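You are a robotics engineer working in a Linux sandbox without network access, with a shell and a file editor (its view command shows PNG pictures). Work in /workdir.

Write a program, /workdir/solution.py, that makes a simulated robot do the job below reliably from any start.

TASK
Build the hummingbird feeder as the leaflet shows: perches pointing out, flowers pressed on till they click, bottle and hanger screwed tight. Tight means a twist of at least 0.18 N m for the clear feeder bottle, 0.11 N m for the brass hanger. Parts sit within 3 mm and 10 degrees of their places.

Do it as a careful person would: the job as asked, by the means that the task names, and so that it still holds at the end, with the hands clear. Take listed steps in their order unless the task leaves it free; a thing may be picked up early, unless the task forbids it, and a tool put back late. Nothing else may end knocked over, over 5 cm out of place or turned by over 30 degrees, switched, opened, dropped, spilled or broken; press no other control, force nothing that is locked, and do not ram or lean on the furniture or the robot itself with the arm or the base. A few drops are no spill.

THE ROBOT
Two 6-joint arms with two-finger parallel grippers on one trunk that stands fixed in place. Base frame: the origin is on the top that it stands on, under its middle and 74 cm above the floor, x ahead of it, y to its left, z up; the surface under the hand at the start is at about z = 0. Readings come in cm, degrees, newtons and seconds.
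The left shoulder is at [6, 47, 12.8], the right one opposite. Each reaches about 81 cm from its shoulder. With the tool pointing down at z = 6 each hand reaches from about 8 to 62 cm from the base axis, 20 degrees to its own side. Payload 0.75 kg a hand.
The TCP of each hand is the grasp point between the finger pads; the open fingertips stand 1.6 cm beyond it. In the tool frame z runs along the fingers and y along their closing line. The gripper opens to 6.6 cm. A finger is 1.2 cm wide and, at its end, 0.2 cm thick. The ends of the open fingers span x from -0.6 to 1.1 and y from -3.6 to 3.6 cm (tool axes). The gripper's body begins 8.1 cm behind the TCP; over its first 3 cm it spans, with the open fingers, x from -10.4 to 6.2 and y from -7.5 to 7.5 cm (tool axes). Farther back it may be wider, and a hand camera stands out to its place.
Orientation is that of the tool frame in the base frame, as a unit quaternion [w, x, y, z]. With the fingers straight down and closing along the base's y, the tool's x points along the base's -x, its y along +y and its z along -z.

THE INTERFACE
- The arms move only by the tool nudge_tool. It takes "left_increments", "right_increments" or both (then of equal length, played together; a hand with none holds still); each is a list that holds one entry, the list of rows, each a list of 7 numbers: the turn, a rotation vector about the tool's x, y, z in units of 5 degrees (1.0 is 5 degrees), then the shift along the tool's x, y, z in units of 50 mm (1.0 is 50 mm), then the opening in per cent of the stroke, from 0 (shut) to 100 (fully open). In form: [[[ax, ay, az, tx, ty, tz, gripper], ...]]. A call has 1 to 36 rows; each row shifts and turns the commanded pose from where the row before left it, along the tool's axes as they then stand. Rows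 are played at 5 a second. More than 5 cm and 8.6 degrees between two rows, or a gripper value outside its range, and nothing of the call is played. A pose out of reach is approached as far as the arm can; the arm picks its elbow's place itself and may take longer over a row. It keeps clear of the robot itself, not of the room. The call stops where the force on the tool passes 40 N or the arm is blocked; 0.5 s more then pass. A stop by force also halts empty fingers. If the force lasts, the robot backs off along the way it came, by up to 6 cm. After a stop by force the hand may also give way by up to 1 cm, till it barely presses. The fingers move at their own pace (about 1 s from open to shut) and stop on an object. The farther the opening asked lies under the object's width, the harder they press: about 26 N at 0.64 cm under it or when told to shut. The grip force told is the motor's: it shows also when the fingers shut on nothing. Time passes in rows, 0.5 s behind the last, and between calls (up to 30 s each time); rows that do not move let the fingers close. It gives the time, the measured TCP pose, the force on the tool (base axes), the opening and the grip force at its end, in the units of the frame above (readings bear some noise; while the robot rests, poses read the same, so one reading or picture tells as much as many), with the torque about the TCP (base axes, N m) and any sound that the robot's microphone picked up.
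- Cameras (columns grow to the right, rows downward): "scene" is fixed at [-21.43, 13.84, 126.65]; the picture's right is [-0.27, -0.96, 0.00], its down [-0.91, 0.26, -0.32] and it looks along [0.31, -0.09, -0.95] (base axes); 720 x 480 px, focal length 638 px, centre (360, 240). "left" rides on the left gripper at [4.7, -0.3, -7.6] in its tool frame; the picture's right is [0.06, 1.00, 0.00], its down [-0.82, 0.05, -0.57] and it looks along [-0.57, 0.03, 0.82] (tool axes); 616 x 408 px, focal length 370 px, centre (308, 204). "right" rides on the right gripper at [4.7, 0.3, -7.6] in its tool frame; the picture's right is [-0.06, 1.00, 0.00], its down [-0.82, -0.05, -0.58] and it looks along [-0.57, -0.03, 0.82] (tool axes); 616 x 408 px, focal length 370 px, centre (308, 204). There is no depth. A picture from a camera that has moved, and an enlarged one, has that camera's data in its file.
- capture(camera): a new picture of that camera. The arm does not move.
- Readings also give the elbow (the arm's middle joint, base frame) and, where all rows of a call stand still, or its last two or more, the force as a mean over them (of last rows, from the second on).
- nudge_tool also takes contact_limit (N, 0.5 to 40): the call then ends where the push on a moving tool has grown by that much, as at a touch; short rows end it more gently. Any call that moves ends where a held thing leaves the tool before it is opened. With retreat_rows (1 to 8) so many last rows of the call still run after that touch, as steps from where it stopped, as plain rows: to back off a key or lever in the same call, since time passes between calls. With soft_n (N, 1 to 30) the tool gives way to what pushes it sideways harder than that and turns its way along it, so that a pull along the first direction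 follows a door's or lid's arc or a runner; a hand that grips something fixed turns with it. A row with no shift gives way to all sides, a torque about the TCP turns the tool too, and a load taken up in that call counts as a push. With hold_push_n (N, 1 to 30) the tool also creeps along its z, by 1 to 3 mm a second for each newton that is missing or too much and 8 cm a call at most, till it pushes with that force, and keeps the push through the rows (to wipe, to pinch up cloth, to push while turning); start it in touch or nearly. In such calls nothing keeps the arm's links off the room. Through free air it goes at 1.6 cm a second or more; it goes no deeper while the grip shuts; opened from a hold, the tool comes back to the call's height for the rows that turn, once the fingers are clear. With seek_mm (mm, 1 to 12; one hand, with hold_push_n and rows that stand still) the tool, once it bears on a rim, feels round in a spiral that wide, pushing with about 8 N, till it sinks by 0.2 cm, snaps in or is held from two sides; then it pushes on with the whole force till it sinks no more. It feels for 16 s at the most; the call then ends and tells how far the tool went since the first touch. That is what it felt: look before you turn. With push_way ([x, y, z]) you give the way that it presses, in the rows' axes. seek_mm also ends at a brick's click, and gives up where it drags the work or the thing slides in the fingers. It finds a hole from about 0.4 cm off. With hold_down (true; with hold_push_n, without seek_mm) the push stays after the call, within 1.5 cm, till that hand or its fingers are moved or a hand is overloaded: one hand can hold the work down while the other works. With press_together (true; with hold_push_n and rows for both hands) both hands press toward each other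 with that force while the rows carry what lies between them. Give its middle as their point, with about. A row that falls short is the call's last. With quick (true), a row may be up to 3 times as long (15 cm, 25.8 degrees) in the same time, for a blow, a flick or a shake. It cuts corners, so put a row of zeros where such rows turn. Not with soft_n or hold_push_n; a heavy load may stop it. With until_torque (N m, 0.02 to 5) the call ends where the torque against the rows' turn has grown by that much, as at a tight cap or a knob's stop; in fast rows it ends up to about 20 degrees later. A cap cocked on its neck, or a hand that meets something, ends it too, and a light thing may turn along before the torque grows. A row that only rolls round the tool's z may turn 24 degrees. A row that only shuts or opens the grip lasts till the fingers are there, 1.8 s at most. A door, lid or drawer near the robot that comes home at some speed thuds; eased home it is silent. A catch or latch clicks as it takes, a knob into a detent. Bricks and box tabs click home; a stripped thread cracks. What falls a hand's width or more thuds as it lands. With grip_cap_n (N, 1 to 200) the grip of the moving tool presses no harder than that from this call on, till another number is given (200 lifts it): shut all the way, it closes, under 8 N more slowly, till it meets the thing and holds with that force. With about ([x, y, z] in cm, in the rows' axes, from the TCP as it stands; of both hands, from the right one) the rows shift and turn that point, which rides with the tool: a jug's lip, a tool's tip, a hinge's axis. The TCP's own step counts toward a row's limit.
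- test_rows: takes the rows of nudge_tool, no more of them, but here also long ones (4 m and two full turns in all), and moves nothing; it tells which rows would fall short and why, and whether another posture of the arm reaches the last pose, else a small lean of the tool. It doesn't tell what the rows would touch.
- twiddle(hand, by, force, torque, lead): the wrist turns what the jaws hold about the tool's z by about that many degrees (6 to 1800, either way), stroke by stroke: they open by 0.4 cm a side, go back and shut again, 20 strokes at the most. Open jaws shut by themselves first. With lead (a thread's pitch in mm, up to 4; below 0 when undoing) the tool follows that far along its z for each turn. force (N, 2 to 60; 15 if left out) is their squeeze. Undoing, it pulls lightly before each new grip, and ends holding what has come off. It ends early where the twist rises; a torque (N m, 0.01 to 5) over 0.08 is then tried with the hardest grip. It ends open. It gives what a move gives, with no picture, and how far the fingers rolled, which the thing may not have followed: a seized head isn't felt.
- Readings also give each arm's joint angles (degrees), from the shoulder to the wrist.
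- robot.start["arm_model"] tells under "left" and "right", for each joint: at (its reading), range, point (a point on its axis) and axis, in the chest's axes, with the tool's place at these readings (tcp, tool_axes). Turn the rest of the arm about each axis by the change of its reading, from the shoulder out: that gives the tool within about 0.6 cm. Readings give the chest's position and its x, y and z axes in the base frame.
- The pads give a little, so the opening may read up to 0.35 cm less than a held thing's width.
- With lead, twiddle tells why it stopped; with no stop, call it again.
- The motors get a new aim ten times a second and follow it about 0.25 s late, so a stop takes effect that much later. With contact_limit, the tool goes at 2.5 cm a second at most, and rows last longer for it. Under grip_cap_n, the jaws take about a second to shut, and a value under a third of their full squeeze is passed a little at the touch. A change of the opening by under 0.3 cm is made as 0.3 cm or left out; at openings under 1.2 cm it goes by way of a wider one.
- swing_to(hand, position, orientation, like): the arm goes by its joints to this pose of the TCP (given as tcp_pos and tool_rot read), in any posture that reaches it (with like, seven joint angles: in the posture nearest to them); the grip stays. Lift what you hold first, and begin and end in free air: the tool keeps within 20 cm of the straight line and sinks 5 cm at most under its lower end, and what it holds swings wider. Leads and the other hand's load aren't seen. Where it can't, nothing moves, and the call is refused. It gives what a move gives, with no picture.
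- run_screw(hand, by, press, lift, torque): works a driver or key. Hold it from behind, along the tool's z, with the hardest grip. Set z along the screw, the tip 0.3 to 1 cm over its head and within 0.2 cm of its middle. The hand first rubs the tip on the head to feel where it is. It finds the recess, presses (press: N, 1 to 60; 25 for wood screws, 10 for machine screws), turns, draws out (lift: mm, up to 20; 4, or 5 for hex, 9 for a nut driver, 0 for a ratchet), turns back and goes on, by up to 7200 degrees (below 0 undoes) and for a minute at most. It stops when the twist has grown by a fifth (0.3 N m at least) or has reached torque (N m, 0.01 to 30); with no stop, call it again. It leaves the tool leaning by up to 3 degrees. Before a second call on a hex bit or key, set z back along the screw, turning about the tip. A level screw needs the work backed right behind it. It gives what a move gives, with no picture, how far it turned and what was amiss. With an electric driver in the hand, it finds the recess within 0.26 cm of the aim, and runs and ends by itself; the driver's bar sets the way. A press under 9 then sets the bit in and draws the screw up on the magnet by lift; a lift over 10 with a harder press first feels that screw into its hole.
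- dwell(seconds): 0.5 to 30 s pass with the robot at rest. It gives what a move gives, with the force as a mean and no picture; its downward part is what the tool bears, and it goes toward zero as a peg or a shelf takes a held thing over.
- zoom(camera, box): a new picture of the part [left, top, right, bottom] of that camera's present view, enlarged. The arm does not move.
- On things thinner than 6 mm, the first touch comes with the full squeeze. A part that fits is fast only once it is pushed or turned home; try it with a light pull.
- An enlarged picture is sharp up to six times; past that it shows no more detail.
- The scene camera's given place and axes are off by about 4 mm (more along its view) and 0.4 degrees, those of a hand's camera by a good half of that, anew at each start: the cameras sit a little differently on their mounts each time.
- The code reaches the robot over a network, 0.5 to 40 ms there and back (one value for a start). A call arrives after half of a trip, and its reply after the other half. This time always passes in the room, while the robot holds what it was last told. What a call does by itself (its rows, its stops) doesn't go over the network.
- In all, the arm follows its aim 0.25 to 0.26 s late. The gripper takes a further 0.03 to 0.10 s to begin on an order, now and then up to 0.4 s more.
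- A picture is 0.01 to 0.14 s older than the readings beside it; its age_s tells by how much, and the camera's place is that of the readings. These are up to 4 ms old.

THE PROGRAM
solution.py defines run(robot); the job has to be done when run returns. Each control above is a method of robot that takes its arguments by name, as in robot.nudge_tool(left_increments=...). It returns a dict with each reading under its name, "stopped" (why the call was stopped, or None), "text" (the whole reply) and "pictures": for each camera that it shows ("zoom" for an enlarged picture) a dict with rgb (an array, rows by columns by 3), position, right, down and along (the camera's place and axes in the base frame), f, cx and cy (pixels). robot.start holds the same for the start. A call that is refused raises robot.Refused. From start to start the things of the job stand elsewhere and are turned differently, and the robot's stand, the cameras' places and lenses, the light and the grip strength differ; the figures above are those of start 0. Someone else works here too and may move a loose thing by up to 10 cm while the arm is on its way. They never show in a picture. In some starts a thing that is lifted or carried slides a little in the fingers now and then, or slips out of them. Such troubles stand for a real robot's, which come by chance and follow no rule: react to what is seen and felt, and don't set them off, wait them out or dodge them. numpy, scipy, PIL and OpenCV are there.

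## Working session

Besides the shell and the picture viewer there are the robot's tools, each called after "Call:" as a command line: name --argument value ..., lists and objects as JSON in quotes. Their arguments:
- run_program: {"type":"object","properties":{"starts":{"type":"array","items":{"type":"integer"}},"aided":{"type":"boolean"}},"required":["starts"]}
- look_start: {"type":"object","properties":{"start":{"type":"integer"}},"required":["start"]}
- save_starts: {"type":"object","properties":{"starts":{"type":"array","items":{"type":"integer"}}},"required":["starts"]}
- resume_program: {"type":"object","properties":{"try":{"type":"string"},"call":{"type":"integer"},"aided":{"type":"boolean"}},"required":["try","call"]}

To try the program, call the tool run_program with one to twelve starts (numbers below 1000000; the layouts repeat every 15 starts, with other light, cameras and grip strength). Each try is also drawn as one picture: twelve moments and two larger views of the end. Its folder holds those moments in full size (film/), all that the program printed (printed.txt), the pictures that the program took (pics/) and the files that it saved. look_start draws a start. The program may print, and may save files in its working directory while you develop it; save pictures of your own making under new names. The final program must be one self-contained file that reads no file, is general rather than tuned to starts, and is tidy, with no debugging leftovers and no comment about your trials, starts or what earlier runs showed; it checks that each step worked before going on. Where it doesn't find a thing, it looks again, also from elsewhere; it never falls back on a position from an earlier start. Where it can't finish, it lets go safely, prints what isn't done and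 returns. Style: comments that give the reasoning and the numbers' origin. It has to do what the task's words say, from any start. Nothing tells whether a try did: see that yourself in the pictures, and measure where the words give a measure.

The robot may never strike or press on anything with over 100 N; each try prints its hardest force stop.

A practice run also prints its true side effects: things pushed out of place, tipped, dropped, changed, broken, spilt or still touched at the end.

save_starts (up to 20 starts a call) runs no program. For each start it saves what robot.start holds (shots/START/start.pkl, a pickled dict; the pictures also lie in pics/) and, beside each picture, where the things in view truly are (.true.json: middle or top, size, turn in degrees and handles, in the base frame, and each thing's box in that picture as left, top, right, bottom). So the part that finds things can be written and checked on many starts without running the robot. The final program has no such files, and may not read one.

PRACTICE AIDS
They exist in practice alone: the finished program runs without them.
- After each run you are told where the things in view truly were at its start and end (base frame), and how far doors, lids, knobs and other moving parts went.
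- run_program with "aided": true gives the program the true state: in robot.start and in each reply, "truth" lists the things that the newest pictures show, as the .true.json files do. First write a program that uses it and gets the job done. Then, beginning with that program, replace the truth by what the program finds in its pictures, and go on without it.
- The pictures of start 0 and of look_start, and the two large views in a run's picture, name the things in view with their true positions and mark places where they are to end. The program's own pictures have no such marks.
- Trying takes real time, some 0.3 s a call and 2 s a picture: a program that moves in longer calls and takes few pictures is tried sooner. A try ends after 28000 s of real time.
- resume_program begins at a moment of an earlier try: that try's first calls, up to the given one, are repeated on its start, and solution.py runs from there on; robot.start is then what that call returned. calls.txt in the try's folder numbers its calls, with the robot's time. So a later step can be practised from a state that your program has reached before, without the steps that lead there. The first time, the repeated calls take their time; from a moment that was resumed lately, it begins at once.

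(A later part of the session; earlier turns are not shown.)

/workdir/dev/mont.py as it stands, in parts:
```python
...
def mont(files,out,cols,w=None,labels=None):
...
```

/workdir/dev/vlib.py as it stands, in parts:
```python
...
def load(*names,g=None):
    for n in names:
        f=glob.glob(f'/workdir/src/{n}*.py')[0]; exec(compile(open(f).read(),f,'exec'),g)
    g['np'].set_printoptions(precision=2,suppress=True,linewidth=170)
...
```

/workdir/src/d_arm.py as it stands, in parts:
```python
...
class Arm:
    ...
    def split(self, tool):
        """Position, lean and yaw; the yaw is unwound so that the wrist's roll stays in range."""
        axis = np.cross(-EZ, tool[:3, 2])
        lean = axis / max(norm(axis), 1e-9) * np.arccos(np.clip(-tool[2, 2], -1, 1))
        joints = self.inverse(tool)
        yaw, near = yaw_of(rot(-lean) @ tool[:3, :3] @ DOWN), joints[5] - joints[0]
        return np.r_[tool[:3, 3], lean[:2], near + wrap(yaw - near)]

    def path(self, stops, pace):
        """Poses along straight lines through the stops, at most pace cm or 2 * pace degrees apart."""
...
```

```bash
cd /workdir; cat dev/mk.sh dev/ylib.py; for i in 6 7 8 9 10; do echo "## y$i"; cat dev/y$i.py; done
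```

```text
#!/bin/sh
cd /workdir; cat src/[a-e]_*.py dev/ylib.py "$@" > solution.py; python3 -c "import solution"
import pickle,time,os
np.set_printoptions(precision=2, suppress=True, linewidth=160)
LOG=[]
def save(): pickle.dump(LOG,open('log.pkl','wb'))
class Spy:
    def __init__(s,r): s.r=r;s.start=r.start;s.Refused=r.Refused;s.n=0;s.truth=r.start.get('truth')
    def __getattr__(s,name):
        def f(**kw):
            s.n+=1;out=getattr(s.r,name)(**kw)
            if 'truth' in out: s.truth=out['truth']
            LOG.append(dict(n=s.n,call=name,kw=kw,r=out));return out
        return f
def tag(t,**kw): LOG[-1]['tag']=t;LOG[-1].update(kw)
def things(R,name): return [t for t in R.truth if name in t['name']]
def ext(r):
    return ' | '.join(l for l in r['text'].split('\n') if not l.startswith(('left_','right_','chest','time','left joints','right joints')))
def show(A,t='',T=None):
    T=A.goal if T is None else T;H=A.hand;r=A.reply;k=A.side+'_'
    print(LOG[-1]['n'],t,'p',H[:3,3],'e',H[:3,3]-T[:3,3],rotvec(H[:3,:3]@T[:3,:3].T)/DEG,'F',r.get(k+'mean force',r[k+'ft_force']),'M',r[k+'moment'],'w',A.width,r[k+'grasp_force'],ext(r)[:400])
def shifted(v,g,name,colour,R=100):
    m=np.zeros(v.rgb.shape[:2],np.float32)
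    for s in MODEL[name]: cv2.fillConvexPoly(m,cv2.convexHull(v.project(apply(g,s.points)).astype(np.int32)),1)
    L=likeness(v.rgb,colour).astype(np.float32)-.3
    c=cv2.matchTemplate(cv2.copyMakeBorder(L,R,R,R,R,cv2.BORDER_CONSTANT,value=0),m,cv2.TM_CCORR);y,x=np.unravel_index(c.argmax(),c.shape)
    g=g.copy();g[:2,3]+=np.array([x-R,y-R])*g[2,3]/v.f
    return g
def calib_views(A,W,S):
    sg=1 if A.side=='left' else -1;B=W[:3,3];az=np.arctan2(*(B-A.shoulder)[1::-1])
    A.go(hand_pose((22,sg*25,24),-sg*70*DEG))
    for dy,pit,rol in ((0,0,0),(70,15,8),(140,5,-8),(60,-5,-8),(-70,15,-8),(-140,5,8),(0,20,8)):
        H=hand_pose((0,0,0),az+dy*DEG,pit*DEG)@step([0,0,0,rol*DEG,0,0])
        H[:3,3]=B-apply(H,np.array([4.7,0,-7.6])+np.array([-.36,0,.93])*27);H[2,3]=max(H[2,3],19);H[0,3]=max(H[0,3],15)
        A.go(H);v=A.look();g=shifted(v,inv(v.camera)@W,'base',RED)
        f=max((Fit(v,MODEL['base'],g@upright(0,0,0,a*DEG),[2,2,2,5*DEG,5*DEG,6*DEG],reaches=(16,12,8,5,3,2.5,2.5)) for a in (0,-6,6)),key=lambda f:f.quality)
        if f.quality>.4: S.append((A,v.joints,f))
        if len(S)>1: W,res=calibrate(S,W)
    print('calib',A.side,len(S),res,'slip',A.slip/DEG,'mount',offset(A.told_mount,A.mount)*[1,1,1,57,57,57],W[:3,3],yaw_of(W)/DEG)
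    return W
def dump(name,arms,**kw):
    pickle.dump(dict(arms=[{k:v for k,v in a.__dict__.items() if k not in('robot','reply')} for a in arms],n=LOG[-1]['n'],**kw),open(f'/workdir/dev/{name}.st','wb'));print('dumped',name,'at call',LOG[-1]['n'])
def undump(name,R):
    d=pickle.load(open(f'/workdir/dev/{name}.st','rb'));arms=[]
    for a in d['arms']:
        A=Arm.__new__(Arm);A.__dict__.update(a);A.robot=R;A.reply=R.start;arms.append(A)
    R.n=d['n']
    return arms,d
def hide(A): return [(fingers(A.width),inv(A.mount))]
def locate(A,v,name,G,sp,others=(),reaches=(12,8,5,3,2.5)):
    c=inv(v.camera);f=Fit(v,MODEL[name],c@G,np.array(sp)*[1,1,1,DEG,DEG,DEG],hide(A)+[(MODEL[n],c@F) for n,F in others],reaches)
    LOG[-1].setdefault('fits',[]).append((name,f.frame,A.width,A.mount));return v.camera@f.frame,f
def o6(a,b): return offset(a,b)*[10,10,10,57.3,57.3,57.3]
def pick(A,name,P,G,opening,force=None,high=4):
    """G: hand in the part's frame"""
    A.opening=opening;A.go(raised(P@G,high+5));A.go(raised(P@G,high));v=A.look()
    P2,f=locate(A,v,name,P,[.5,.5,.05,.2,.2,4],reaches=(24,16,10,6,3,2.5));print('seen',name,o6(P,P2),'q%.2f'%f.quality);P=P2
    A.go(raised(P@G,2.2));A.approach(P@G,.15,2);show(A,'at grasp');A.grip(0,force);show(A,'shut');I0=inv(A.hand)@P
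    A.go(raised(P@G,high),pace=2);v=A.look();P2,f=locate(A,v,name,A.hand@I0,[.2,.1,.1,2,2,3]);I=inv(A.hand)@P2
    print('in hand',o6(I0,I),'vs plan',o6(inv(G),I),'q%.2f'%f.quality,np.sqrt(np.diag(f.covariance))*[10,10,10,57,57,57]);return I
def both(A,name,I,W,S,t='',zs=.05):
    v=A.look();P,f=locate(A,v,name,A.hand@I,[.05,.03,zs,1,1,1]);W2,g=locate(A,v,'base',W,[.15,.15,.08,.2,.2,1],[(name,P)])
    print(' ',t,'dI',o6(I,inv(A.hand)@P),'dW',o6(W,W2)[[0,1,2,5]],'q %.2f %.2f'%(f.quality,g.quality),'rel',o6(W2@S,P));return inv(A.hand)@P,W2
## y6
def run(robot):
    R=Spy(robot);(L,A),d=undump('s4',R);W=d['W'];A.lag[:,1]=np.array([0.12, 0.7, 0.38, 0.17, 0.2, 0.2])*DEG
    try:
        L.go(raised(L.hand,6));L.go(hand_pose((22,25,20),-1),hand_pose((34,47,22),0))
        A.go(hand_pose((24,-22,22),1.5),hand_pose((18,3,18),1.5));G=hand_pose((.3,0,1.62+2.6),1.5-yaw_of(W)+np.pi*0,0)@pose((-.6,0,0))
        A.opening=4;A.go(raised(W@G,4));v=A.look();W,g=locate(A,v,'base',W,[.5,.5,.1,.2,.2,2]);A.go(W@G,pace=1);A.grip(0);show(A,'neck')
        W2=pose((3,-5.5,0))@W;A.go(raised(W@G,.6),raised(W2@G,.6),pace=1);A.go(W2@G,pace=.5,free=False);A.grip(4);A.go(raised(W2@G,5));v=A.look();W,g=locate(A,v,'base',W2,[.5,.5,.1,.2,.2,2]);print('moved',o6(W2,W),g.quality)
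        P=upright(4.1,-14.1,1.8,-6*DEG);G=hand_pose((-.3,0,1.62-.2),np.pi,0)
        A.go(raised(A.hand,6),hand_pose((9,-14,16),3));I=pick(A,'gasket',P,G,5.4,3)
        A.go(raised(A.hand,9));S=upright(0,0,NECK_Z,-1.5-yaw_of(W));A.go(raised(W@S@inv(I),10));A.go(raised(W@S@inv(I),3));
        A.go(raised(W@S@inv(I),.8),pace=1);I,W=both(A,'gasket',I,W,S,'hover');T=raised(W@S@inv(I),-1.5);A.go(T,pace=.3,free=False);show(A,'down');I,W=both(A,'gasket',I,W,S,'down',.3)
        A.grip(5,200);A.go(raised(T,4),pace=1.5);v=A.look();W,g=locate(A,v,'base',W,[.15,.15,.08,.2,.2,1]);P,f=locate(A,v,'gasket',raised(W@S,-1.8),[.2,.2,.3,2,2,3]);print('gasket',o6(W@S,P),f.quality)
        A.go(raised(A.hand,10));P=upright(19,-15.3,0,1.2+2.8);G=hand_pose((-.3,0,1.62+8.8),0,0)
        A.opening=6.6;A.go(raised(P@G,7));v=A.look();P,f=locate(A,v,'bottle',P,[.5,.5,.05,.2,.2,.01],reaches=(24,16,10,6,3,2.5));print(P[:3,3],f.quality)
        A.go(P@G,pace=1);A.grip(0,200);show(A,'shut');I=inv(A.hand)@P;A.go(raised(A.hand,7),pace=2);v=A.look();P,f=locate(A,v,'bottle',A.hand@I,[.2,.2,.1,2,2,.01]);print(o6(I,inv(A.hand)@P),f.quality);I=inv(A.hand)@P
        S=upright(0,0,NECK_Z,yaw_of(P)-yaw_of(W));A.go(raised(W@S@inv(I),2.5));A.go(raised(W@S@inv(I),.8),pace=1);I,W=both(A,'bottle',I,W,S,'hover');dump('s5',[L,A],W=W,I=I,S=S)
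        B=raised(W@S,-.77);A.go(B@inv(I),pace=.3,free=False,push=8);show(A,'down');done=0
        for stroke in range(3):
            for k in range(1,9):
                done+=40;T=B@upright(0,0,0,-40*k*DEG)@inv(I);T[2,3]=A.hand[2,3]-.03
                A.go(T,pace=4,free=False,push=8);r=A.reply;M=r['right_moment'][2];lag=(A.inverse(A.aim)-A.joints)[5]/DEG
                print(done,'z %.2f M %.2f lag %.2f'%((A.hand@I)[2,3],M,lag),r['right_ft_force'],ext(r))
                if M>.2: break
            v=A.look();W2,g=locate(A,v,'base',W,[.3,.3,.1,.2,.2,5],[('bottle',A.hand@I)]);print('base',o6(W,W2),g.quality)
            if M>.2: break
            B[2,3]=(A.hand@I)[2,3];A.go(A.goal,free=False);A.grip(6.6);A.go(B@inv(I),pace=4);A.grip(0);A.go(B@inv(I),free=False,push=8);dump('s6%d'%stroke,[L,A],W=W,I=I,S=S,B=B)
    finally: save()
## y7
def run(robot):
    R=Spy(robot);(L,A),d=undump('s5',R);W,I,S=d['W'],d['I'],d['S']
    def rel():
        R.capture(camera='right');b,c=things(R,'base'),things(R,'bottle');return (b[0]['yaw'],b[0]['centre'],c[0]['yaw'],c[0]['centre']) if b and c else None
    try:
        B=raised(W@S,-.77);A.lean(12,B@inv(I));show(A,'down');done=0;print(rel());M=0;out=[]
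        for stroke in range(5):
            a=0
            while a<300:
                da=60 if done<600 else 15;a+=da;done+=da;T=B@upright(0,0,-.3*a/360*(done<800),-a*DEG)@inv(I)
                A.lean(12,T,pace=4 if da>20 else 1.5);A.lean(12);r=A.reply;M=r['right_moment'][2];lag=(A.inverse(A.aim)-A.joints)[5]/DEG
                print(done,'z %.2f M %.2f lag %.2f'%((A.hand@I)[2,3],M,lag),r['right_mean force'],ext(r),rel() if da<20 and a%30==0 else '')
                if M>1.3 or 'heard' in r['text']: return
                if M>.27 and not out: out.append(1);dump('s6',[L,A],W=W,I=I,S=S,B=B,a=a)
            print(rel());B[2,3]-=.3*a/360*(done<800);A.lean(0);A.grip(6.6);A.lean(0,B@inv(I),pace=4);A.grip(0);A.lean(12)
    finally: save()
## y8
def run(robot):
    R=Spy(robot);(L,A),d=undump('s6',R);W,I,S,B,a=d['W'],d['I'],d['S'],d['B'],d['a']
    def rel(n='bottle'):
        R.capture(camera='right');b,c=things(R,'base'),things(R,n);return (b[0]['yaw'],(c[0]['yaw']-b[0]['yaw'])%360,c[0]['centre']) if b and c else None
    def rep(t,n=None):
        r=A.reply;print(t,'z %.2f M %.2f lag %.2f'%((A.hand@I)[2,3],r['right_moment'][2],(A.inverse(A.aim)-A.joints)[5]/DEG),r['right_ft_force'],ext(r),rel(n) if n else '')
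    try:
        A.lean(0);A.grip(6.6);A.go(raised(A.hand,2));A.go(B@inv(I));A.grip(0)
        for push,angles in ((20,(10,20,30,40)),(30,(50,60,70))):
            A.lean(push)
            for a in angles: A.lean(push,B@upright(0,0,0,-a*DEG)@inv(I),pace=1);rep(a,'bottle')
        A.lean(0);A.grip(6.6);A.go(raised(A.hand,8));v=A.look();print(rel());T,f=locate(A,v,'bottle',upright(*B[:2,3],2.6),[.4,.4,.2,.3,.3,.01]);print(T[:3,3],f.quality)
        P=upright(17.8,-24.1,0,1.2);G=hand_pose((-.3,0,1.62+.7),0,0)
        A.go(raised(A.hand,1),raised(P@G,18));I=pick(A,'cup',P,G,6.6,10);S=upright(0,0,STUD_Z,1.2-yaw_of(T))
        def both2(name,I,T,t):
            v=A.look();P,f=locate(A,v,name,A.hand@I,[.05,.03,.1,1,1,1]);T2,g=locate(A,v,'bottle',T,[.2,.2,.1,.2,.2,.01],[(name,P)]);print(t,'dI',o6(I,inv(A.hand)@P),'dT',o6(T,T2),f.quality,g.quality,'rel',o6(T2@S,P));return inv(A.hand)@P,T2
        A.go(raised(P@G,19));A.go(raised(T@S@inv(I),2.5));A.go(raised(T@S@inv(I),.6),pace=1);I,_=both2('cup',I,T,'hover')
        for h in (-.6,-1.5,-3): A.lean(0,raised(T@S@inv(I),h));show(A,'cup %.1f'%h)
        A.lean(6);show(A,'push');A.look();A.lean(0);A.grip(6.6);A.go(raised(A.hand,7));A.look();print(things(R,'cup'))
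        P=upright(5,-30.2,0,-73*DEG+np.pi);G=hand_pose((-.3,0,1.62+.45),0,0)
        A.go(raised(P@G,20));I=pick(A,'hanger',P,G,4.4,200);S=upright(0,0,STUD_Z,4-yaw_of(T))
        A.go(raised(P@G,19));A.go(raised(T@S@inv(I),2.5));A.go(raised(T@S@inv(I),.6),pace=1);I,_=both2('hanger',I,T,'hover');dump('s7',[L,A],W=W,I=I,S=S,T=T)
        B=raised(T@S,-.6);A.lean(4,B@inv(I));rep('down','hanger')
        for a in range(60,301,60): A.lean(4,B@upright(0,0,0,-a*DEG)@inv(I),pace=4);rep(a,'hanger')
    finally: save()
## y9
MODEL['feeder']=MODEL['base']+[Solid(s.points+(0,0,2.6),s.colour) for s in MODEL['bottle']]
def run(robot):
    R=Spy(robot);(L,A),d=undump('s6',R);W,I,S,B,a=d['W'],d['I'],d['S'],d['B'],d['a']
    def rel(n='bottle'):
        R.capture(camera='right');b,c=things(R,'bottle'),things(R,n);return (b[0]['yaw'],(c[0]['yaw']-b[0]['yaw'])%360,c[0]['centre'],c[0]['tilt']) if b and c else None
    def rep(t,n=None):
        r=A.reply;print(t,'z %.2f M %.2f lag %.2f'%((A.hand@I)[2,3],r['right_moment'][2],(A.inverse(A.aim)-A.joints)[5]/DEG),r['right_ft_force'],ext(r),rel(n) if n else '')
    try:
        A.lean(0);A.grip(6.6);A.go(raised(A.hand,8));A.go(hand_pose(B[:3,3]+(-1,-5,19),1.2));v=A.look();T=upright(*B[:2,3],0,(things(R,'base')[0]['yaw']-18)*DEG)
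        T,f=locate(A,v,'feeder',T,[.6,.6,.1,.2,.2,2],reaches=(24,16,10,6,3,2.5));print(T[:3,3],f.quality)
        P=upright(17.8,-24.1,0,1.2);G=hand_pose((-.3,0,1.62+.7),0,0)
        A.go(raised(P@G,20));I=pick(A,'cup',P,G,6.6,10);S=upright(0,0,2.6+STUD_Z,1.2-yaw_of(T))
        def both2(name,I,T,t):
            v=A.look();P,f=locate(A,v,name,A.hand@I,[.05,.03,.1,1,1,1]);T2,g=locate(A,v,'feeder',T,[.2,.2,.1,.2,.2,1],[(name,P)]);print(t,'dI',o6(I,inv(A.hand)@P),'dT',o6(T,T2),'%.2f %.2f'%(f.quality,g.quality),'rel',o6(T2@S,P));return inv(A.hand)@P,T2
        def hover(name,I,T):
            for k in range(2):
                n=R.n;A.approach(raised(T@S@inv(I),.35));I,T=both2(name,I,T,'hover%d'%(R.n-n))
            return I,T
        A.go(raised(P@G,19));A.go(raised(T@S@inv(I),2.5));I,T=hover('cup',I,T)
        for h in (-.6,-1.5,-3.1):
            A.lean(0,raised(T@S@inv(I),h));show(A,'cup %.1f'%h)
        A.lean(6);show(A,'push');A.look();A.relax();A.grip(6.6);A.go(raised(A.hand,7));A.look();print(things(R,'cup'))
        P=upright(5,-30.2,0,-73*DEG+np.pi);G=hand_pose((-.3,0,1.62+.45),0,0)
        A.go(raised(P@G,20));I=pick(A,'hanger',P,G,4.4,200);S=upright(0,0,2.6+STUD_Z,4-yaw_of(T))
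        A.go(raised(P@G,19));A.go(raised(T@S@inv(I),2.5));I,T=hover('hanger',I,T);dump('s7',[L,A],W=W,I=I,S=S,T=T)
        B=raised(T@S,-.6);A.lean(4,B@inv(I));rep('down','hanger')
        for stroke in range(5):
            for a in range(100,301,100): A.lean(6,B@upright(0,0,0,-a*DEG)@inv(I),pace=4);rep(a,'hanger')
            if A.reply['right_moment'][2]>.14: break
            B[2,3]=(A.hand@I)[2,3];A.lean(0,B@upright(0,0,0,-a*DEG)@inv(I));A.grip(3.6);A.lean(0,B@inv(I),pace=4);A.grip(0);A.lean(6);dump('s8%d'%stroke,[L,A],W=W,I=I,S=S,T=T,B=B)
    finally: save()
## y10
def run(robot):
    R=Spy(robot);(L,A),d=undump('s7',R);W,I,S,T=d['W'],d['I'],d['S'],d['T']
    def rel(n='hanger'):
        R.capture(camera='right');b,c=things(R,'bottle'),things(R,n);return (b[0]['yaw'],(c[0]['yaw']-b[0]['yaw'])%360,c[0]['centre'],c[0]['tilt']) if b and c else None
    def rep(t,n=None):
        r=A.reply;print(t,'z %.2f M %.2f lag %.2f'%(A.hand[2,3],r['right_moment'][2],(A.inverse(A.aim)-A.joints)[5]/DEG),r['right_ft_force'],ext(r),rel(n) if n else '')
    try:
        B=raised(T@S,-.6);A.lean(3,B@inv(I));rep('down','hanger');A.roll(60*DEG);A.relax();A.grip(3.6);done=0;z=16.1;push=10
        for stroke in range(5):
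            A.approach(hand_pose((*T[:2,3],z+2.05),4.05),.1,2);A.grip(0);A.lean(push);rep('start')
            for a in range(30,301,30):
                A.roll(30*DEG);done+=30;M=A.reply['right_moment'][2]
                if M>.1 or a%150==0: rep(done,'hanger')
                if M>.12: break
            if M>.12: break
            z=A.hand[2,3]-2.05;A.relax();A.grip(3.6);A.roll(-300*DEG)
        dump('s8',[L,A],T=T)
        for push in (14,20,28):
            A.lean(push)
            for k in range(3): A.roll(6*DEG,3*DEG);rep('p%d'%push,'hanger')
        A.relax();A.lean(20)
        for k in range(8): A.roll(-3*DEG,3*DEG);rep('undo','hanger')
    finally: save()
```

View /workdir/start0/pics/000_scene.png

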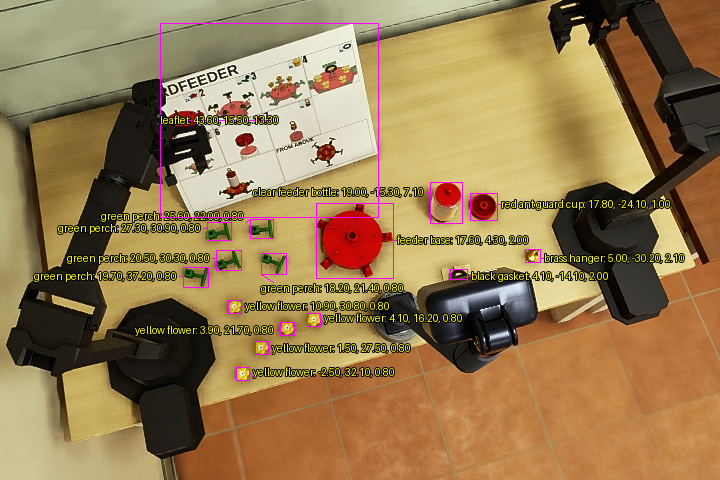

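```bash
cd /workdir; cat dev/vlib.py dev/fits.py dev/mont.py; python -c "
import pickle,json
s=pickle.load(open('shots/0/start.pkl','rb'))
print([k for k in s]); print(s['text'][:300] if 'text' in s else '')
print(json.dumps(s['arm_model']['left']))
"; ls shots/0 shots/0/pics; cat shots/0/pics/*scene*.true.json | head -c 1800
```

```text
import pickle,sys,glob
sys.path.insert(0,'/workdir/dev')
from mont import mont
from PIL import Image
def load(*names,g=None):
    for n in names:
        f=glob.glob(f'/workdir/src/{n}*.py')[0]; exec(compile(open(f).read(),f,'exec'),g)
    g['np'].set_printoptions(precision=2,suppress=True,linewidth=170)
def overlay(g,view,solids,frame,others=(),scale=2,crop=True,pad=25,img=None,size=None):
    cv2=g['cv2'];np=g['np']
    o=g['Outline'](view,solids,frame,others,3.0);sh,su=o.match(view,2.5)
    im=np.clip(view.rgb,0,255).astype(np.uint8)
    x0=y0=0
    if crop and len(o.pixels):
        x0,y0=np.maximum(o.pixels.min(0)-pad,0).astype(int);x1,y1=(o.pixels.max(0)+pad).astype(int);im=im[y0:y1,x0:x1]
    if size: scale=min(size[0]/im.shape[1],size[1]/im.shape[0])
    im=cv2.resize(im,None,fx=scale,fy=scale,interpolation=cv2.INTER_CUBIC) if img is None else np.array(img)
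    for p,s,u,f in zip(o.pixels,sh,su,o.faint):
        q=((p-[x0,y0]+.5)*scale-.5)*16
        col=((0,255,255) if not f else (80,140,255)) if u>.3 and abs(s)<1.2 else (255,255,255) if not f else (255,0,255)
        cv2.circle(im,(int(q[0]),int(q[1])),14,col,-1,cv2.LINE_AA,4)
    return Image.fromarray(im)
def log(run): return pickle.load(open(glob.glob(f'/workdir/runs/{run}*/log.pkl')[0],'rb'))
from vlib import *
load('a','b','c',g=globals())
MODEL['feeder']=MODEL['base']+[Solid(s.points+(0,0,2.6),s.colour) for s in MODEL['bottle']]
L=log(sys.argv[1]);es=[e for e in L if 'pictures' in e['r'] and e['r']['pictures']]
sel=[int(a) for a in sys.argv[3:]];ims=[];lab=[]
for i in sel or range(len(es)):
    e=es[i];v=View(list(e['r']['pictures'].values())[0]);im=Image.fromarray(v.rgb.astype(np.uint8));F=e.get('fits',[])
    for n,f,w,m in F: im=overlay(globals(),v,MODEL[n],f,[(fingers(w),inv(m))]+[(MODEL[a],b) for a,b,_,_ in F if a!=n],scale=1,crop=False,img=im)
    ims.append(im);lab.append('%d call %d'%(i,e['n']))
mont(ims,'/workdir/dev/m1.png',int(sys.argv[2]),min(616,1260//int(sys.argv[2])),labels=lab);print(len(es))
import sys
from PIL import Image, ImageDraw
def mont(files,out,cols,w=None,labels=None):
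    ims=[Image.open(f).convert('RGB') if isinstance(f,str) else f for f in files]
    if w: ims=[i.resize((w,int(i.height*w/i.width)),Image.LANCZOS) for i in ims]
    W=max(i.width for i in ims);H=max(i.height for i in ims)
    rows=(len(ims)+cols-1)//cols
    M=Image.new('RGB',(W*cols,H*rows))
    d=ImageDraw.Draw(M)
    for k,i in enumerate(ims):
        M.paste(i,((k%cols)*W,(k//cols)*H))
        t=labels[k] if labels else (files[k].split('/')[-1] if isinstance(files[k],str) else str(k))
        d.rectangle([(k%cols)*W,(k//cols)*H,(k%cols)*W+6*len(t)+4,(k//cols)*H+12],fill=(0,0,0))
        d.text(((k%cols)*W+2,(k//cols)*H),t,fill=(255,255,255))
    M.save(out)
if __name__=='__main__':
    mont(sys.argv[4:],sys.argv[1],int(sys.argv[2]),int(sys.argv[3]) or None)
['stopped', 'text', 'time', 'left_tcp_pos', 'left_tool_rot', 'left_ft_force', 'left_moment', 'left_gripper_width', 'left_grasp_force', 'left_joint angles', 'left_elbow', 'right_tcp_pos', 'right_tool_rot', 'right_ft_force', 'right_moment', 'right_gripper_width', 'right_grasp_force', 'right_joint angles', 'right_elbow', 'chest position', 'chest axes', 'pictures', 'arm_model']
time: 0.0
left_tcp_pos: [30.82, 32.45, 24.79]
left_tool_rot: [-0.005, 0.002, 1.0, 0.004]
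left_ft_force: [-0.7, 0.0, 0.9]
left_moment: [0.02, -0.05, 0.03]
left_gripper_width: 6.6
left_grasp_force: 0.0
left_joint angles: [30.4, -13.0, 0.0, 100.3, -0.1, 93.5, 30.2]
left_elbow: [5.2, 47.48, 43.4]
right_
{"at": [30.42, -13.0, 0.0, 100.31, -0.06, 93.47, 30.21], "range": [[-175.0, 175.0], [-104.0, 70.0], [0.0, 0.0], [2.0, 178.0], [-175.0, 175.0], [-105.0, 126.0], [-175.0, 175.0]], "point": [[6.0, 47.0, -4.8], [6.0, 47.0, 0.0], [6.0, 47.0, 0.0], [5.18, 47.48, 30.57], [22.41, 37.36, 31.51], [31.03, 32.3, 31.98], [30.91, 32.39, 21.51]], "axis": [[0.0, 0.0, -1.0], [0.5064, 0.8623, 0.0], [0.0, 0.0, 0.0], [0.5064, 0.8623, 0.0], [-0.8614, 0.5058, -0.0469], [0.5064, 0.8623, 0.0011], [0.0112, -0.0079, 0.9999]], "slides": [false, false, false, false, false, false, false], "tcp": [30.81, 32.46, 12.01], "tool_axes": [[-0.9999, 0.0029, 0.0105], [0.003, 1.0, 0.0079], [-0.0104, 0.0079, -0.9999]]}
shots/0:
pics
start.pkl

shots/0/pics:
000_left.json
000_left.png
000_left.true.json
000_right.json
000_right.png
000_right.true.json
000_scene.json
000_scene.png
000_scene.true.json
{"time_s": 0.0, "things": [{"name": "feeder base", "centre": [17.6, 4.3, 2.0], "size": [16.3, 15.5, 4.0], "yaw": -81.0, "tilt": 0, "foot_top_z": [0.0, 4.0], "box": [316, 203, 393, 278]}, {"name": "green perch", "centre": [18.2, 21.4, 0.8], "size": [4.3, 4.2, 1.6], "yaw": -127.0, "tilt": 0, "foot_top_z": [0.0, 1.6], "box": [261, 253, 286, 274]}, {"name": "green perch", "centre": [20.5, 30.3, 0.8], "size": [4.3, 4.2, 1.6], "yaw": -82.0, "tilt": 0, "foot_top_z": [0.0, 1.6], "box": [216, 250, 241, 270]}, {"name": "green perch", "centre": [19.7, 37.2, 0.8], "size": [4.3, 4.2, 1.6], "yaw": -117.0, "tilt": 0, "foot_top_z": [0.0, 1.6], "box": [183, 267, 208, 287]}, {"name": "green perch", "centre": [25.6, 22.0, 0.8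], "size": [4.3, 4.2, 1.6], "yaw": -97.0, "tilt": 0, "foot_top_z": [0.0, 1.6], "box": [250, 219, 273, 238]}, {"name": "green perch", "centre": [27.3, 30.9, 0.8], "size": [4.3, 4.2, 1.6], "yaw": -88.0, "tilt": 0, "foot_top_z": [0.0, 1.6], "box": [207, 222, 231, 240]}, {"name": "black gasket", "centre": [4.1, -14.1, 2.0], "size": [3.8, 3.8, 0.4], "yaw": -96.0, "tilt": 0, "foot_top_z": [1.8, 2.2], "box": [450, 269, 467, 279]}, {"name": "red ant guard cup", "centre": [17.8, -24.1, 1.0], "size": [5.4, 5.4, 2.0], "yaw": -79.0, "tilt": 0, "foot_top_z": [0.0, 2.0], "box": [470, 193, 497, 220]}, {"name": "yellow flower", "centre": [4.1, 16.2, 0.8], "size": [2.6, 2.6, 1.6], "yaw": -125.0, "tilt": 0, "foot_top_z": [0.0, 1.6], "box": [307, 313, 320, 326]}, {"name": "yellow flower", "centre": [10.9, 30.8, 0.8], "size": [2.6, 2.6, 1.6], "yaw": -80.0, "tilt": 0, "foot_top_z": [0.0, 1.6], "box": [228, 300, 241, 313]}, {"name": "yellow flower", "centre": [-2.5, 32.1, 0.8], "size": [2.6, 2.6, 1.6], "yaw": -96.0, "tilt": 0, "foot_top_z": [0.0, 1.6], "box": [236, 367, 249, 380]}, {"name"
```

```bash
cd /workdir; cat > dev/map.py <<'E'
import json,glob,numpy as np,cv2,sys
from PIL import Image
sys.path.insert(0,'dev')
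from mont import mont
ims=[]
for s in range(15):
    T={}
    for f in glob.glob(f'shots/{s}/pics/*.true.json'):
        for t in json.load(open(f))['things']: T[(t['name'],tuple(t['centre']))]=t
    im=np.full((230,400,3),255,np.uint8);k=3.4
    P=lambda x,y:(int(200-y*k),int(200-x*k))
    for y in (47,-47): cv2.circle(im,P(6,y),int(10*k),(0,0,0),1)
    cv2.circle(im,P(0,0),int(5*k),(0,0,0),-1)
    for t in T.values():
        n=t['name'];x,y,z=t['centre'];a=np.radians(t['yaw'])
        col={'base':(255,0,0),'perch':(0,160,0),'flower':(220,180,0),'gasket':(0,0,0),'bottle':(0,150,255),'cup':(200,0,100),'hanger':(150,100,0),'leaflet':(100,100,100)}[n.split()[-1]]
        if 'leaflet' in n:
            c,s_=np.cos(a),np.sin(a);w,d=t['size'][:2]
            pts=np.array([P(x+c*u*w/2-s_*v*d/2,y+s_*u*w/2+c*v*d/2) for u,v in((1,1),(1,-1),(-1,-1),(-1,1))]);cv2.polylines(im,[pts],True,col,1)
            print(s,t['centre'],t['size'],t['yaw'],t['tilt'])
        else:
            cv2.circle(im,P(x,y),int(t['size'][0]/2*k),col,1)
            if 'perch' in n or 'gasket' in n: cv2.line(im,P(x,y),P(x+3*np.cos(a),y+3*np.sin(a)),col,1)
            if 'base' in n: cv2.circle(im,P(x,y),int(10.8*k),(0,160,0),1)
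    ims.append(Image.fromarray(im))
mont(ims,'dev/m1.png',3,None)
mont([f'shots/{s}/pics/000_scene.png' for s in range(15)],'dev/m2.png',4,315,labels=[str(s) for s in range(15)])
E
python dev/map.py
```

```text
0 [43.6, 15.5, 13.3] [42.0, 19.3, 26.5] -85.0 0
1 [48.8, -11.6, 13.3] [42.0, 19.3, 26.5] -92.0 0Traceback (most recent call last):
  File "/workdir/dev/map.py", line 16, in <module>
    col={'base':(255,0,0),'perch':(0,160,0),'flower':(220,180,0),'gasket':(0,0,0),'bottle':(0,150,255),'cup':(200,0,100),'hanger':(150,100,0),'leaflet':(100,100,100)}[n.split()[-1]]
        ~~~~~~~~~~~~~~~~~~~~~~~~~~~~~~~~~~~~~~~~~~~~~~~~~~~~~~~~~~~~~~~~~~~~~~~~~~~~~~~~~~~~~~~~~~~~~~~~~~~~~~~~~~~~~~~~~~~~~~~~~~~~~~~~~~~~~~~~~~~~~~~~~~~~~~~~~~~~~~^^^^^^^^^^^^^^^
KeyError: 'rest'
```

View /workdir/dev/m1.png

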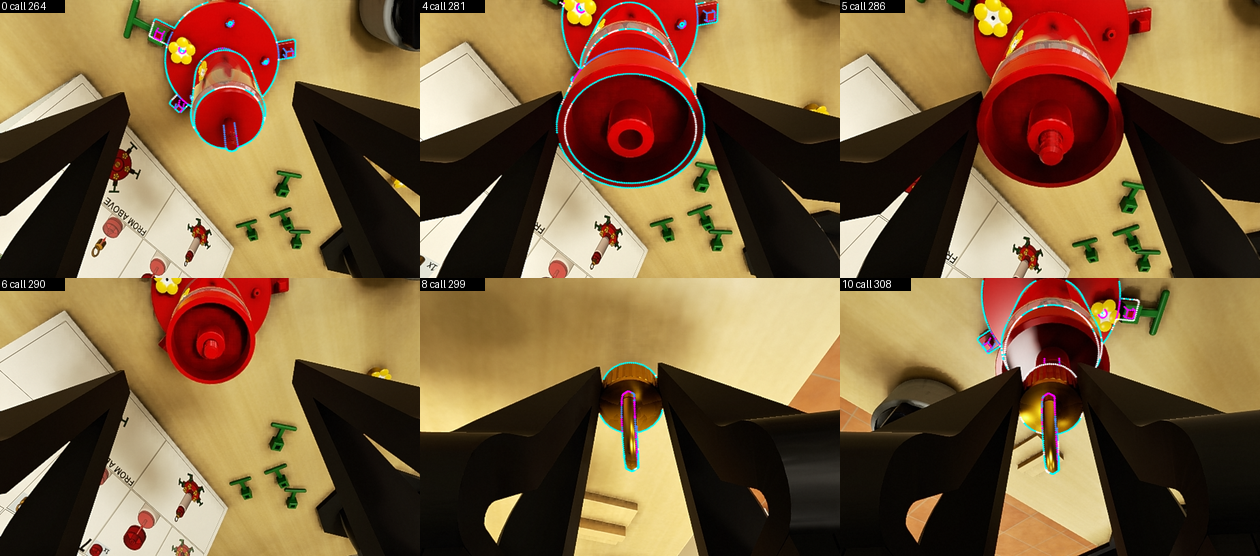

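View /workdir/dev/m2.png

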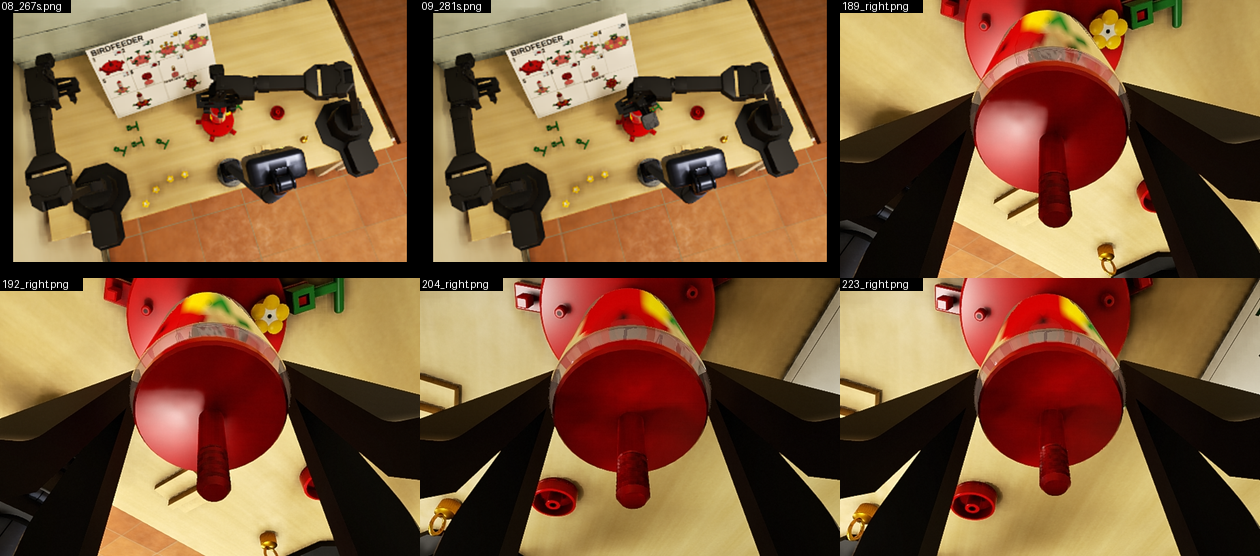

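```bash
cd /workdir; sed -i "s/'leaflet':(100,100,100)}/'leaflet':(100,100,100),'rest':(150,150,150)}/" dev/map.py; python dev/map.py
```

```text
0 [43.6, 15.5, 13.3] [42.0, 19.3, 26.5] -85.0 0
1 [48.8, -11.6, 13.3] [42.0, 19.3, 26.5] -92.0 0
3 [51.5, -7.1, 13.3] [42.0, 19.3, 26.5] -88.0 0
4 [47.7, -8.1, 13.3] [42.0, 19.3, 26.5] -83.0 0
5 [43.1, -7.1, 13.3] [42.0, 19.3, 26.5] -91.0 0
6 [44.6, 5.6, 13.3] [42.0, 19.3, 26.5] -92.0 0
7 [40.0, -6.6, 13.3] [42.0, 19.3, 26.5] -91.0 0
9 [43.2, 14.6, 13.3] [42.0, 19.3, 26.5] -94.0 0
10 [45.1, -7.8, 13.3] [42.0, 19.3, 26.5] -103.0 0
12 [46.3, -13.8, 13.3] [42.0, 19.3, 26.5] -95.0 0
14 [47.2, 0.5, 13.3] [42.0, 19.3, 26.5] -100.0 0
```

View /workdir/dev/m1.png

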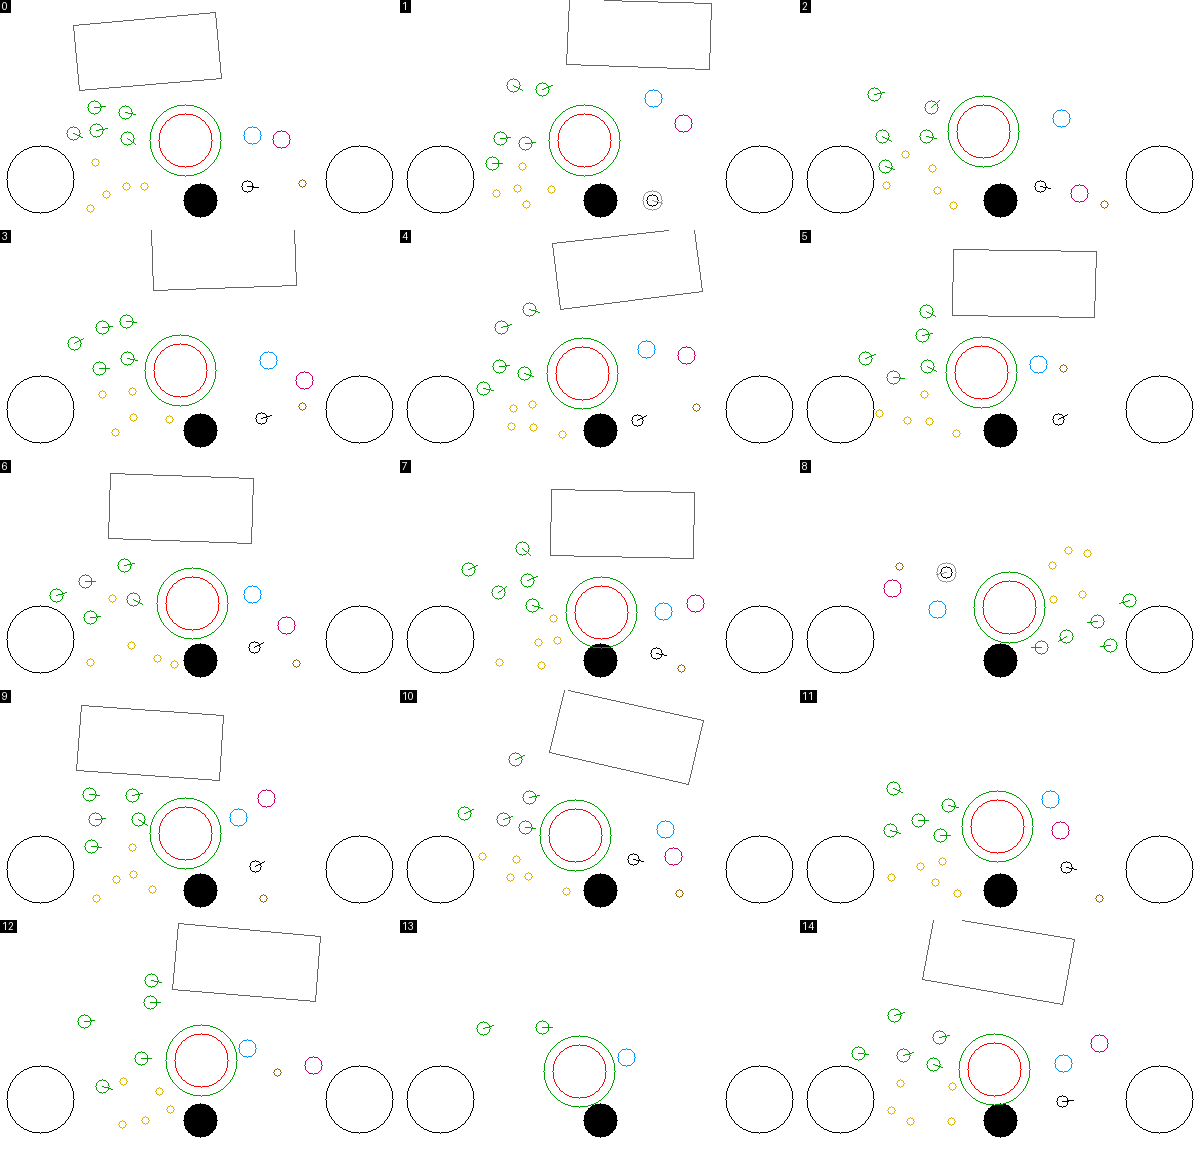

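View /workdir/dev/m2.png

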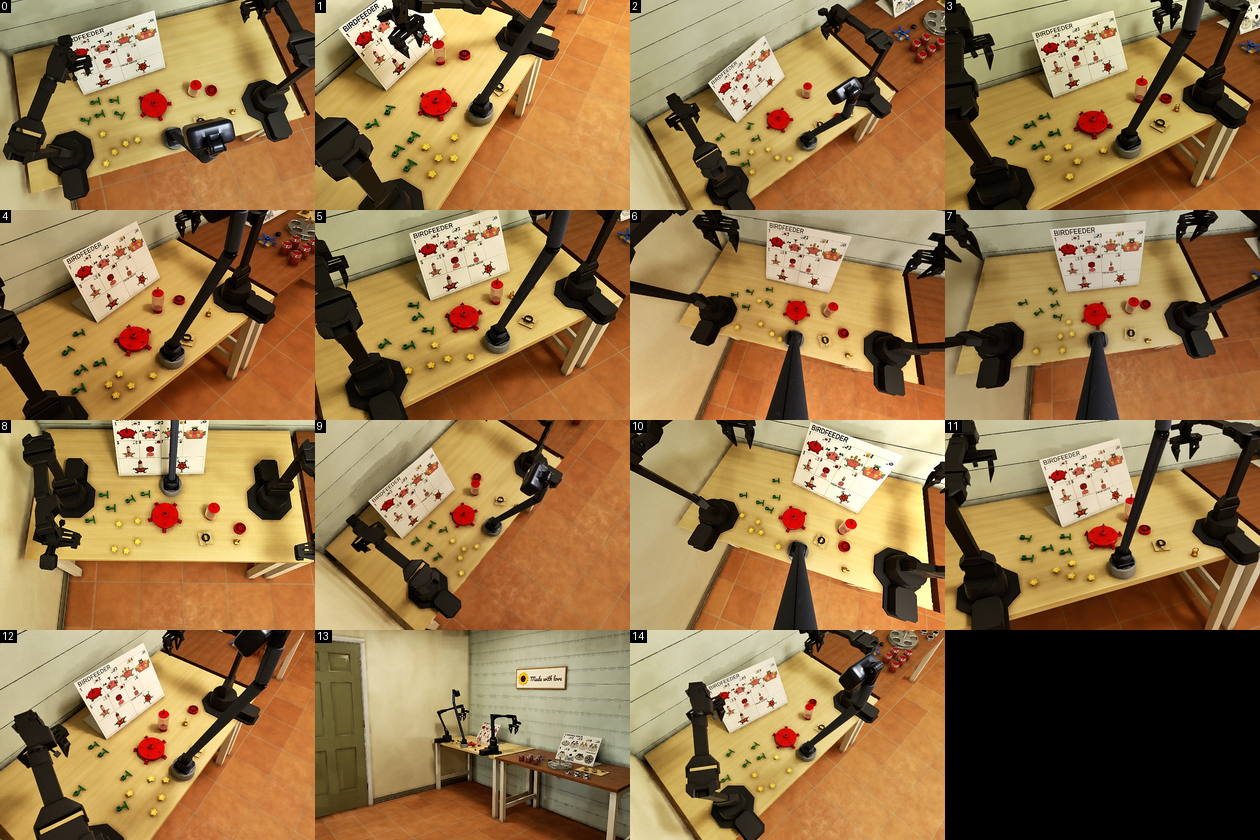

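```bash
cd /workdir; python - <<'E'
import pickle,json,glob
for s in range(15):
    d=pickle.load(open(f'shots/{s}/start.pkl','rb'))
    print(s,d['left_tcp_pos'],d['left_tool_rot'],d['right_tcp_pos'],d['right_tool_rot'])
for s in (1,8,16,23):
  for f in glob.glob(f'shots/{s}/pics/*.true.json'):
    for t in json.load(open(f))['things']:
        if 'rest' in t['name'] or 'leaflet' in t['name']: print(s,t)
E
ls pics | head -30; ls runs/002_start0/pics | head -30
```

```text
0 [30.82, 32.45, 24.79] [-0.005, 0.002, 1.0, 0.004] [39.53, -47.02, 20.36] [-0.007, 0.001, 1.0, -0.001]
1 [36.78, 43.78, 24.88] [-0.006, 0.0, 1.0, 0.001] [28.94, 0.72, 21.38] [-0.004, -0.002, 1.0, -0.007]
2 [33.66, 46.94, 24.42] [-0.006, 0.0, 1.0, 0.001] [39.57, -46.99, 20.34] [-0.006, 0.0, 1.0, -0.001]
3 [33.76, 39.86, 30.94] [-0.006, 0.0, 1.0, 0.003] [39.56, -46.9, 20.35] [-0.007, 0.0, 1.0, 0.001]
4 [39.75, 45.28, 26.98] [-0.007, 0.0, 1.0, 0.002] [39.58, -47.06, 20.33] [-0.007, -0.002, 1.0, -0.001]
5 [32.77, 47.54, 25.28] [-0.006, -0.001, 1.0, 0.0] [39.56, -46.94, 20.36] [-0.007, -0.002, 1.0, 0.001]
6 [26.53, 35.76, 29.04] [-0.004, 0.0, 1.0, 0.004] [39.52, -47.08, 20.34] [-0.007, 0.0, 1.0, -0.001]
7 [26.53, 37.34, 33.51] [-0.006, 0.0, 1.0, 0.002] [39.51, -47.01, 20.36] [-0.007, 0.001, 1.0, -0.001]
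8 [39.65, 46.96, 27.12] [-0.008, 0.003, 1.0, 0.001] [35.81, -39.09, 27.81] [-0.007, -0.001, 1.0, -0.003]
9 [32.32, 47.9, 26.75] [-0.006, -0.001, 1.0, 0.001] [39.56, -47.07, 20.37] [-0.006, 0.0, 1.0, -0.001]
10 [34.6, 37.04, 24.55] [-0.006, 0.001, 1.0, 0.004] [39.55, -46.92, 20.3] [-0.007, 0.0, 1.0, 0.0]
11 [33.66, 42.6, 28.18] [-0.006, 0.0, 1.0, 0.002] [39.56, -46.87, 20.36] [-0.006, -0.001, 1.0, 0.001]
12 [27.33, 36.68, 28.01] [-0.005, 0.001, 1.0, 0.002] [39.54, -47.02, 20.31] [-0.007, -0.002, 1.0, -0.002]
13 [27.51, 39.63, 29.57] [-0.005, 0.0, 1.0, 0.001] [39.57, -47.11, 20.37] [-0.007, -0.001, 1.0, -0.002]
14 [27.97, 31.19, 34.08] [-0.004, 0.0, 1.0, 0.004] [39.58, -46.97, 20.35] [-0.007, 0.0, 1.0, -0.001]
1 {'name': 'leaflet', 'centre': [48.8, -11.6, 13.3], 'size': [42.0, 19.3, 26.5], 'yaw': -92.0, 'tilt': 0, 'foot_top_z': [0.0, 26.5], 'box': [53, 0, 298, 208]}
1 {'name': 'gasket rest', 'centre': [-0.2, -15.4, 0.9], 'size': [6.0, 6.0, 1.8], 'yaw': -108.0, 'tilt': 0, 'foot_top_z': [0.0, 1.8], 'box': [407, 187, 444, 222]}
1 {'name': 'leaflet', 'centre': [48.8, -11.6, 13.3], 'size': [42.0, 19.3, 26.5], 'yaw': -92.0, 'tilt': 0, 'foot_top_z': [0.0, 26.5], 'box': [0, 170, 475, 408]}
1 {'name': 'gasket rest', 'centre': [-0.2, -15.4, 0.9], 'size': [6.0, 6.0, 1.8], 'yaw': -108.0, 'tilt': 0, 'foot_top_z': [0.0, 1.8]}
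1 {'name': 'leaflet', 'centre': [48.8, -11.6, 13.3], 'size': [42.0, 19.3, 26.5], 'yaw': -92.0, 'tilt': 0, 'foot_top_z': [0.0, 26.5]}
1 {'name': 'gasket rest', 'centre': [-0.2, -15.4, 0.9], 'size': [6.0, 6.0, 1.8], 'yaw': -108.0, 'tilt': 0, 'foot_top_z': [0.0, 1.8]}
8 {'name': 'gasket rest', 'centre': [25.7, 15.6, 0.9], 'size': [6.0, 6.0, 1.8], 'yaw': 100.0, 'tilt': 0, 'foot_top_z': [0.0, 1.8], 'box': [451, 254, 487, 288]}
8 {'name': 'gasket rest', 'centre': [25.7, 15.6, 0.9], 'size': [6.0, 6.0, 1.8], 'yaw': 100.0, 'tilt': 0, 'foot_top_z': [0.0, 1.8]}
8 {'name': 'gasket rest', 'centre': [25.7, 15.6, 0.9], 'size': [6.0, 6.0, 1.8], 'yaw': 100.0, 'tilt': 0, 'foot_top_z': [0.0, 1.8]}
16 {'name': 'leaflet', 'centre': [48.8, -11.6, 13.3], 'size': [42.0, 19.3, 26.5], 'yaw': -92.0, 'tilt': 0, 'foot_top_z': [0.0, 26.5], 'box': [142, 27, 360, 239]}
16 {'name': 'leaflet', 'centre': [48.8, -11.6, 13.3], 'size': [42.0, 19.3, 26.5], 'yaw': -92.0, 'tilt': 0, 'foot_top_z': [0.0, 26.5], 'box': [459, 0, 616, 225]}
16 {'name': 'leaflet', 'centre': [48.8, -11.6, 13.3], 'size': [42.0, 19.3, 26.5], 'yaw': -92.0, 'tilt': 0, 'foot_top_z': [0.0, 26.5]}
23 {'name': 'gasket rest', 'centre': [25.7, 15.6, 0.9], 'size': [6.0, 6.0, 1.8], 'yaw': 100.0, 'tilt': 0, 'foot_top_z': [0.0, 1.8], 'box': [419, 182, 458, 219]}
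23 {'name': 'gasket rest', 'centre': [25.7, 15.6, 0.9], 'size': [6.0, 6.0, 1.8], 'yaw': 100.0, 'tilt': 0, 'foot_top_z': [0.0, 1.8]}
23 {'name': 'gasket rest', 'centre': [25.7, 15.6, 0.9], 'size': [6.0, 6.0, 1.8], 'yaw': 100.0, 'tilt': 0, 'foot_top_z': [0.0, 1.8]}
000_left.json
000_left.png
000_right.json
000_right.png
000_scene.json
000_scene.png
002_zoom.json
002_zoom.png
003_zoom.json
003_zoom.png
004_zoom.json
004_zoom.png
005_zoom.json
005_zoom.png
006_zoom.json
006_zoom.png
007_zoom.json
007_zoom.png
008_zoom.json
008_zoom.png
009_zoom.json
009_zoom.png
010_zoom.json
010_zoom.png
011_zoom.json
011_zoom.png
012_zoom.json
012_zoom.png
```

```bash
cd /workdir; python dev/mont.py dev/m1.png 4 315 runs/002_start0/pics/*zoom.png; ls runs/002_start0/pics/*zoom.png | wc -l
```

```text
11
```

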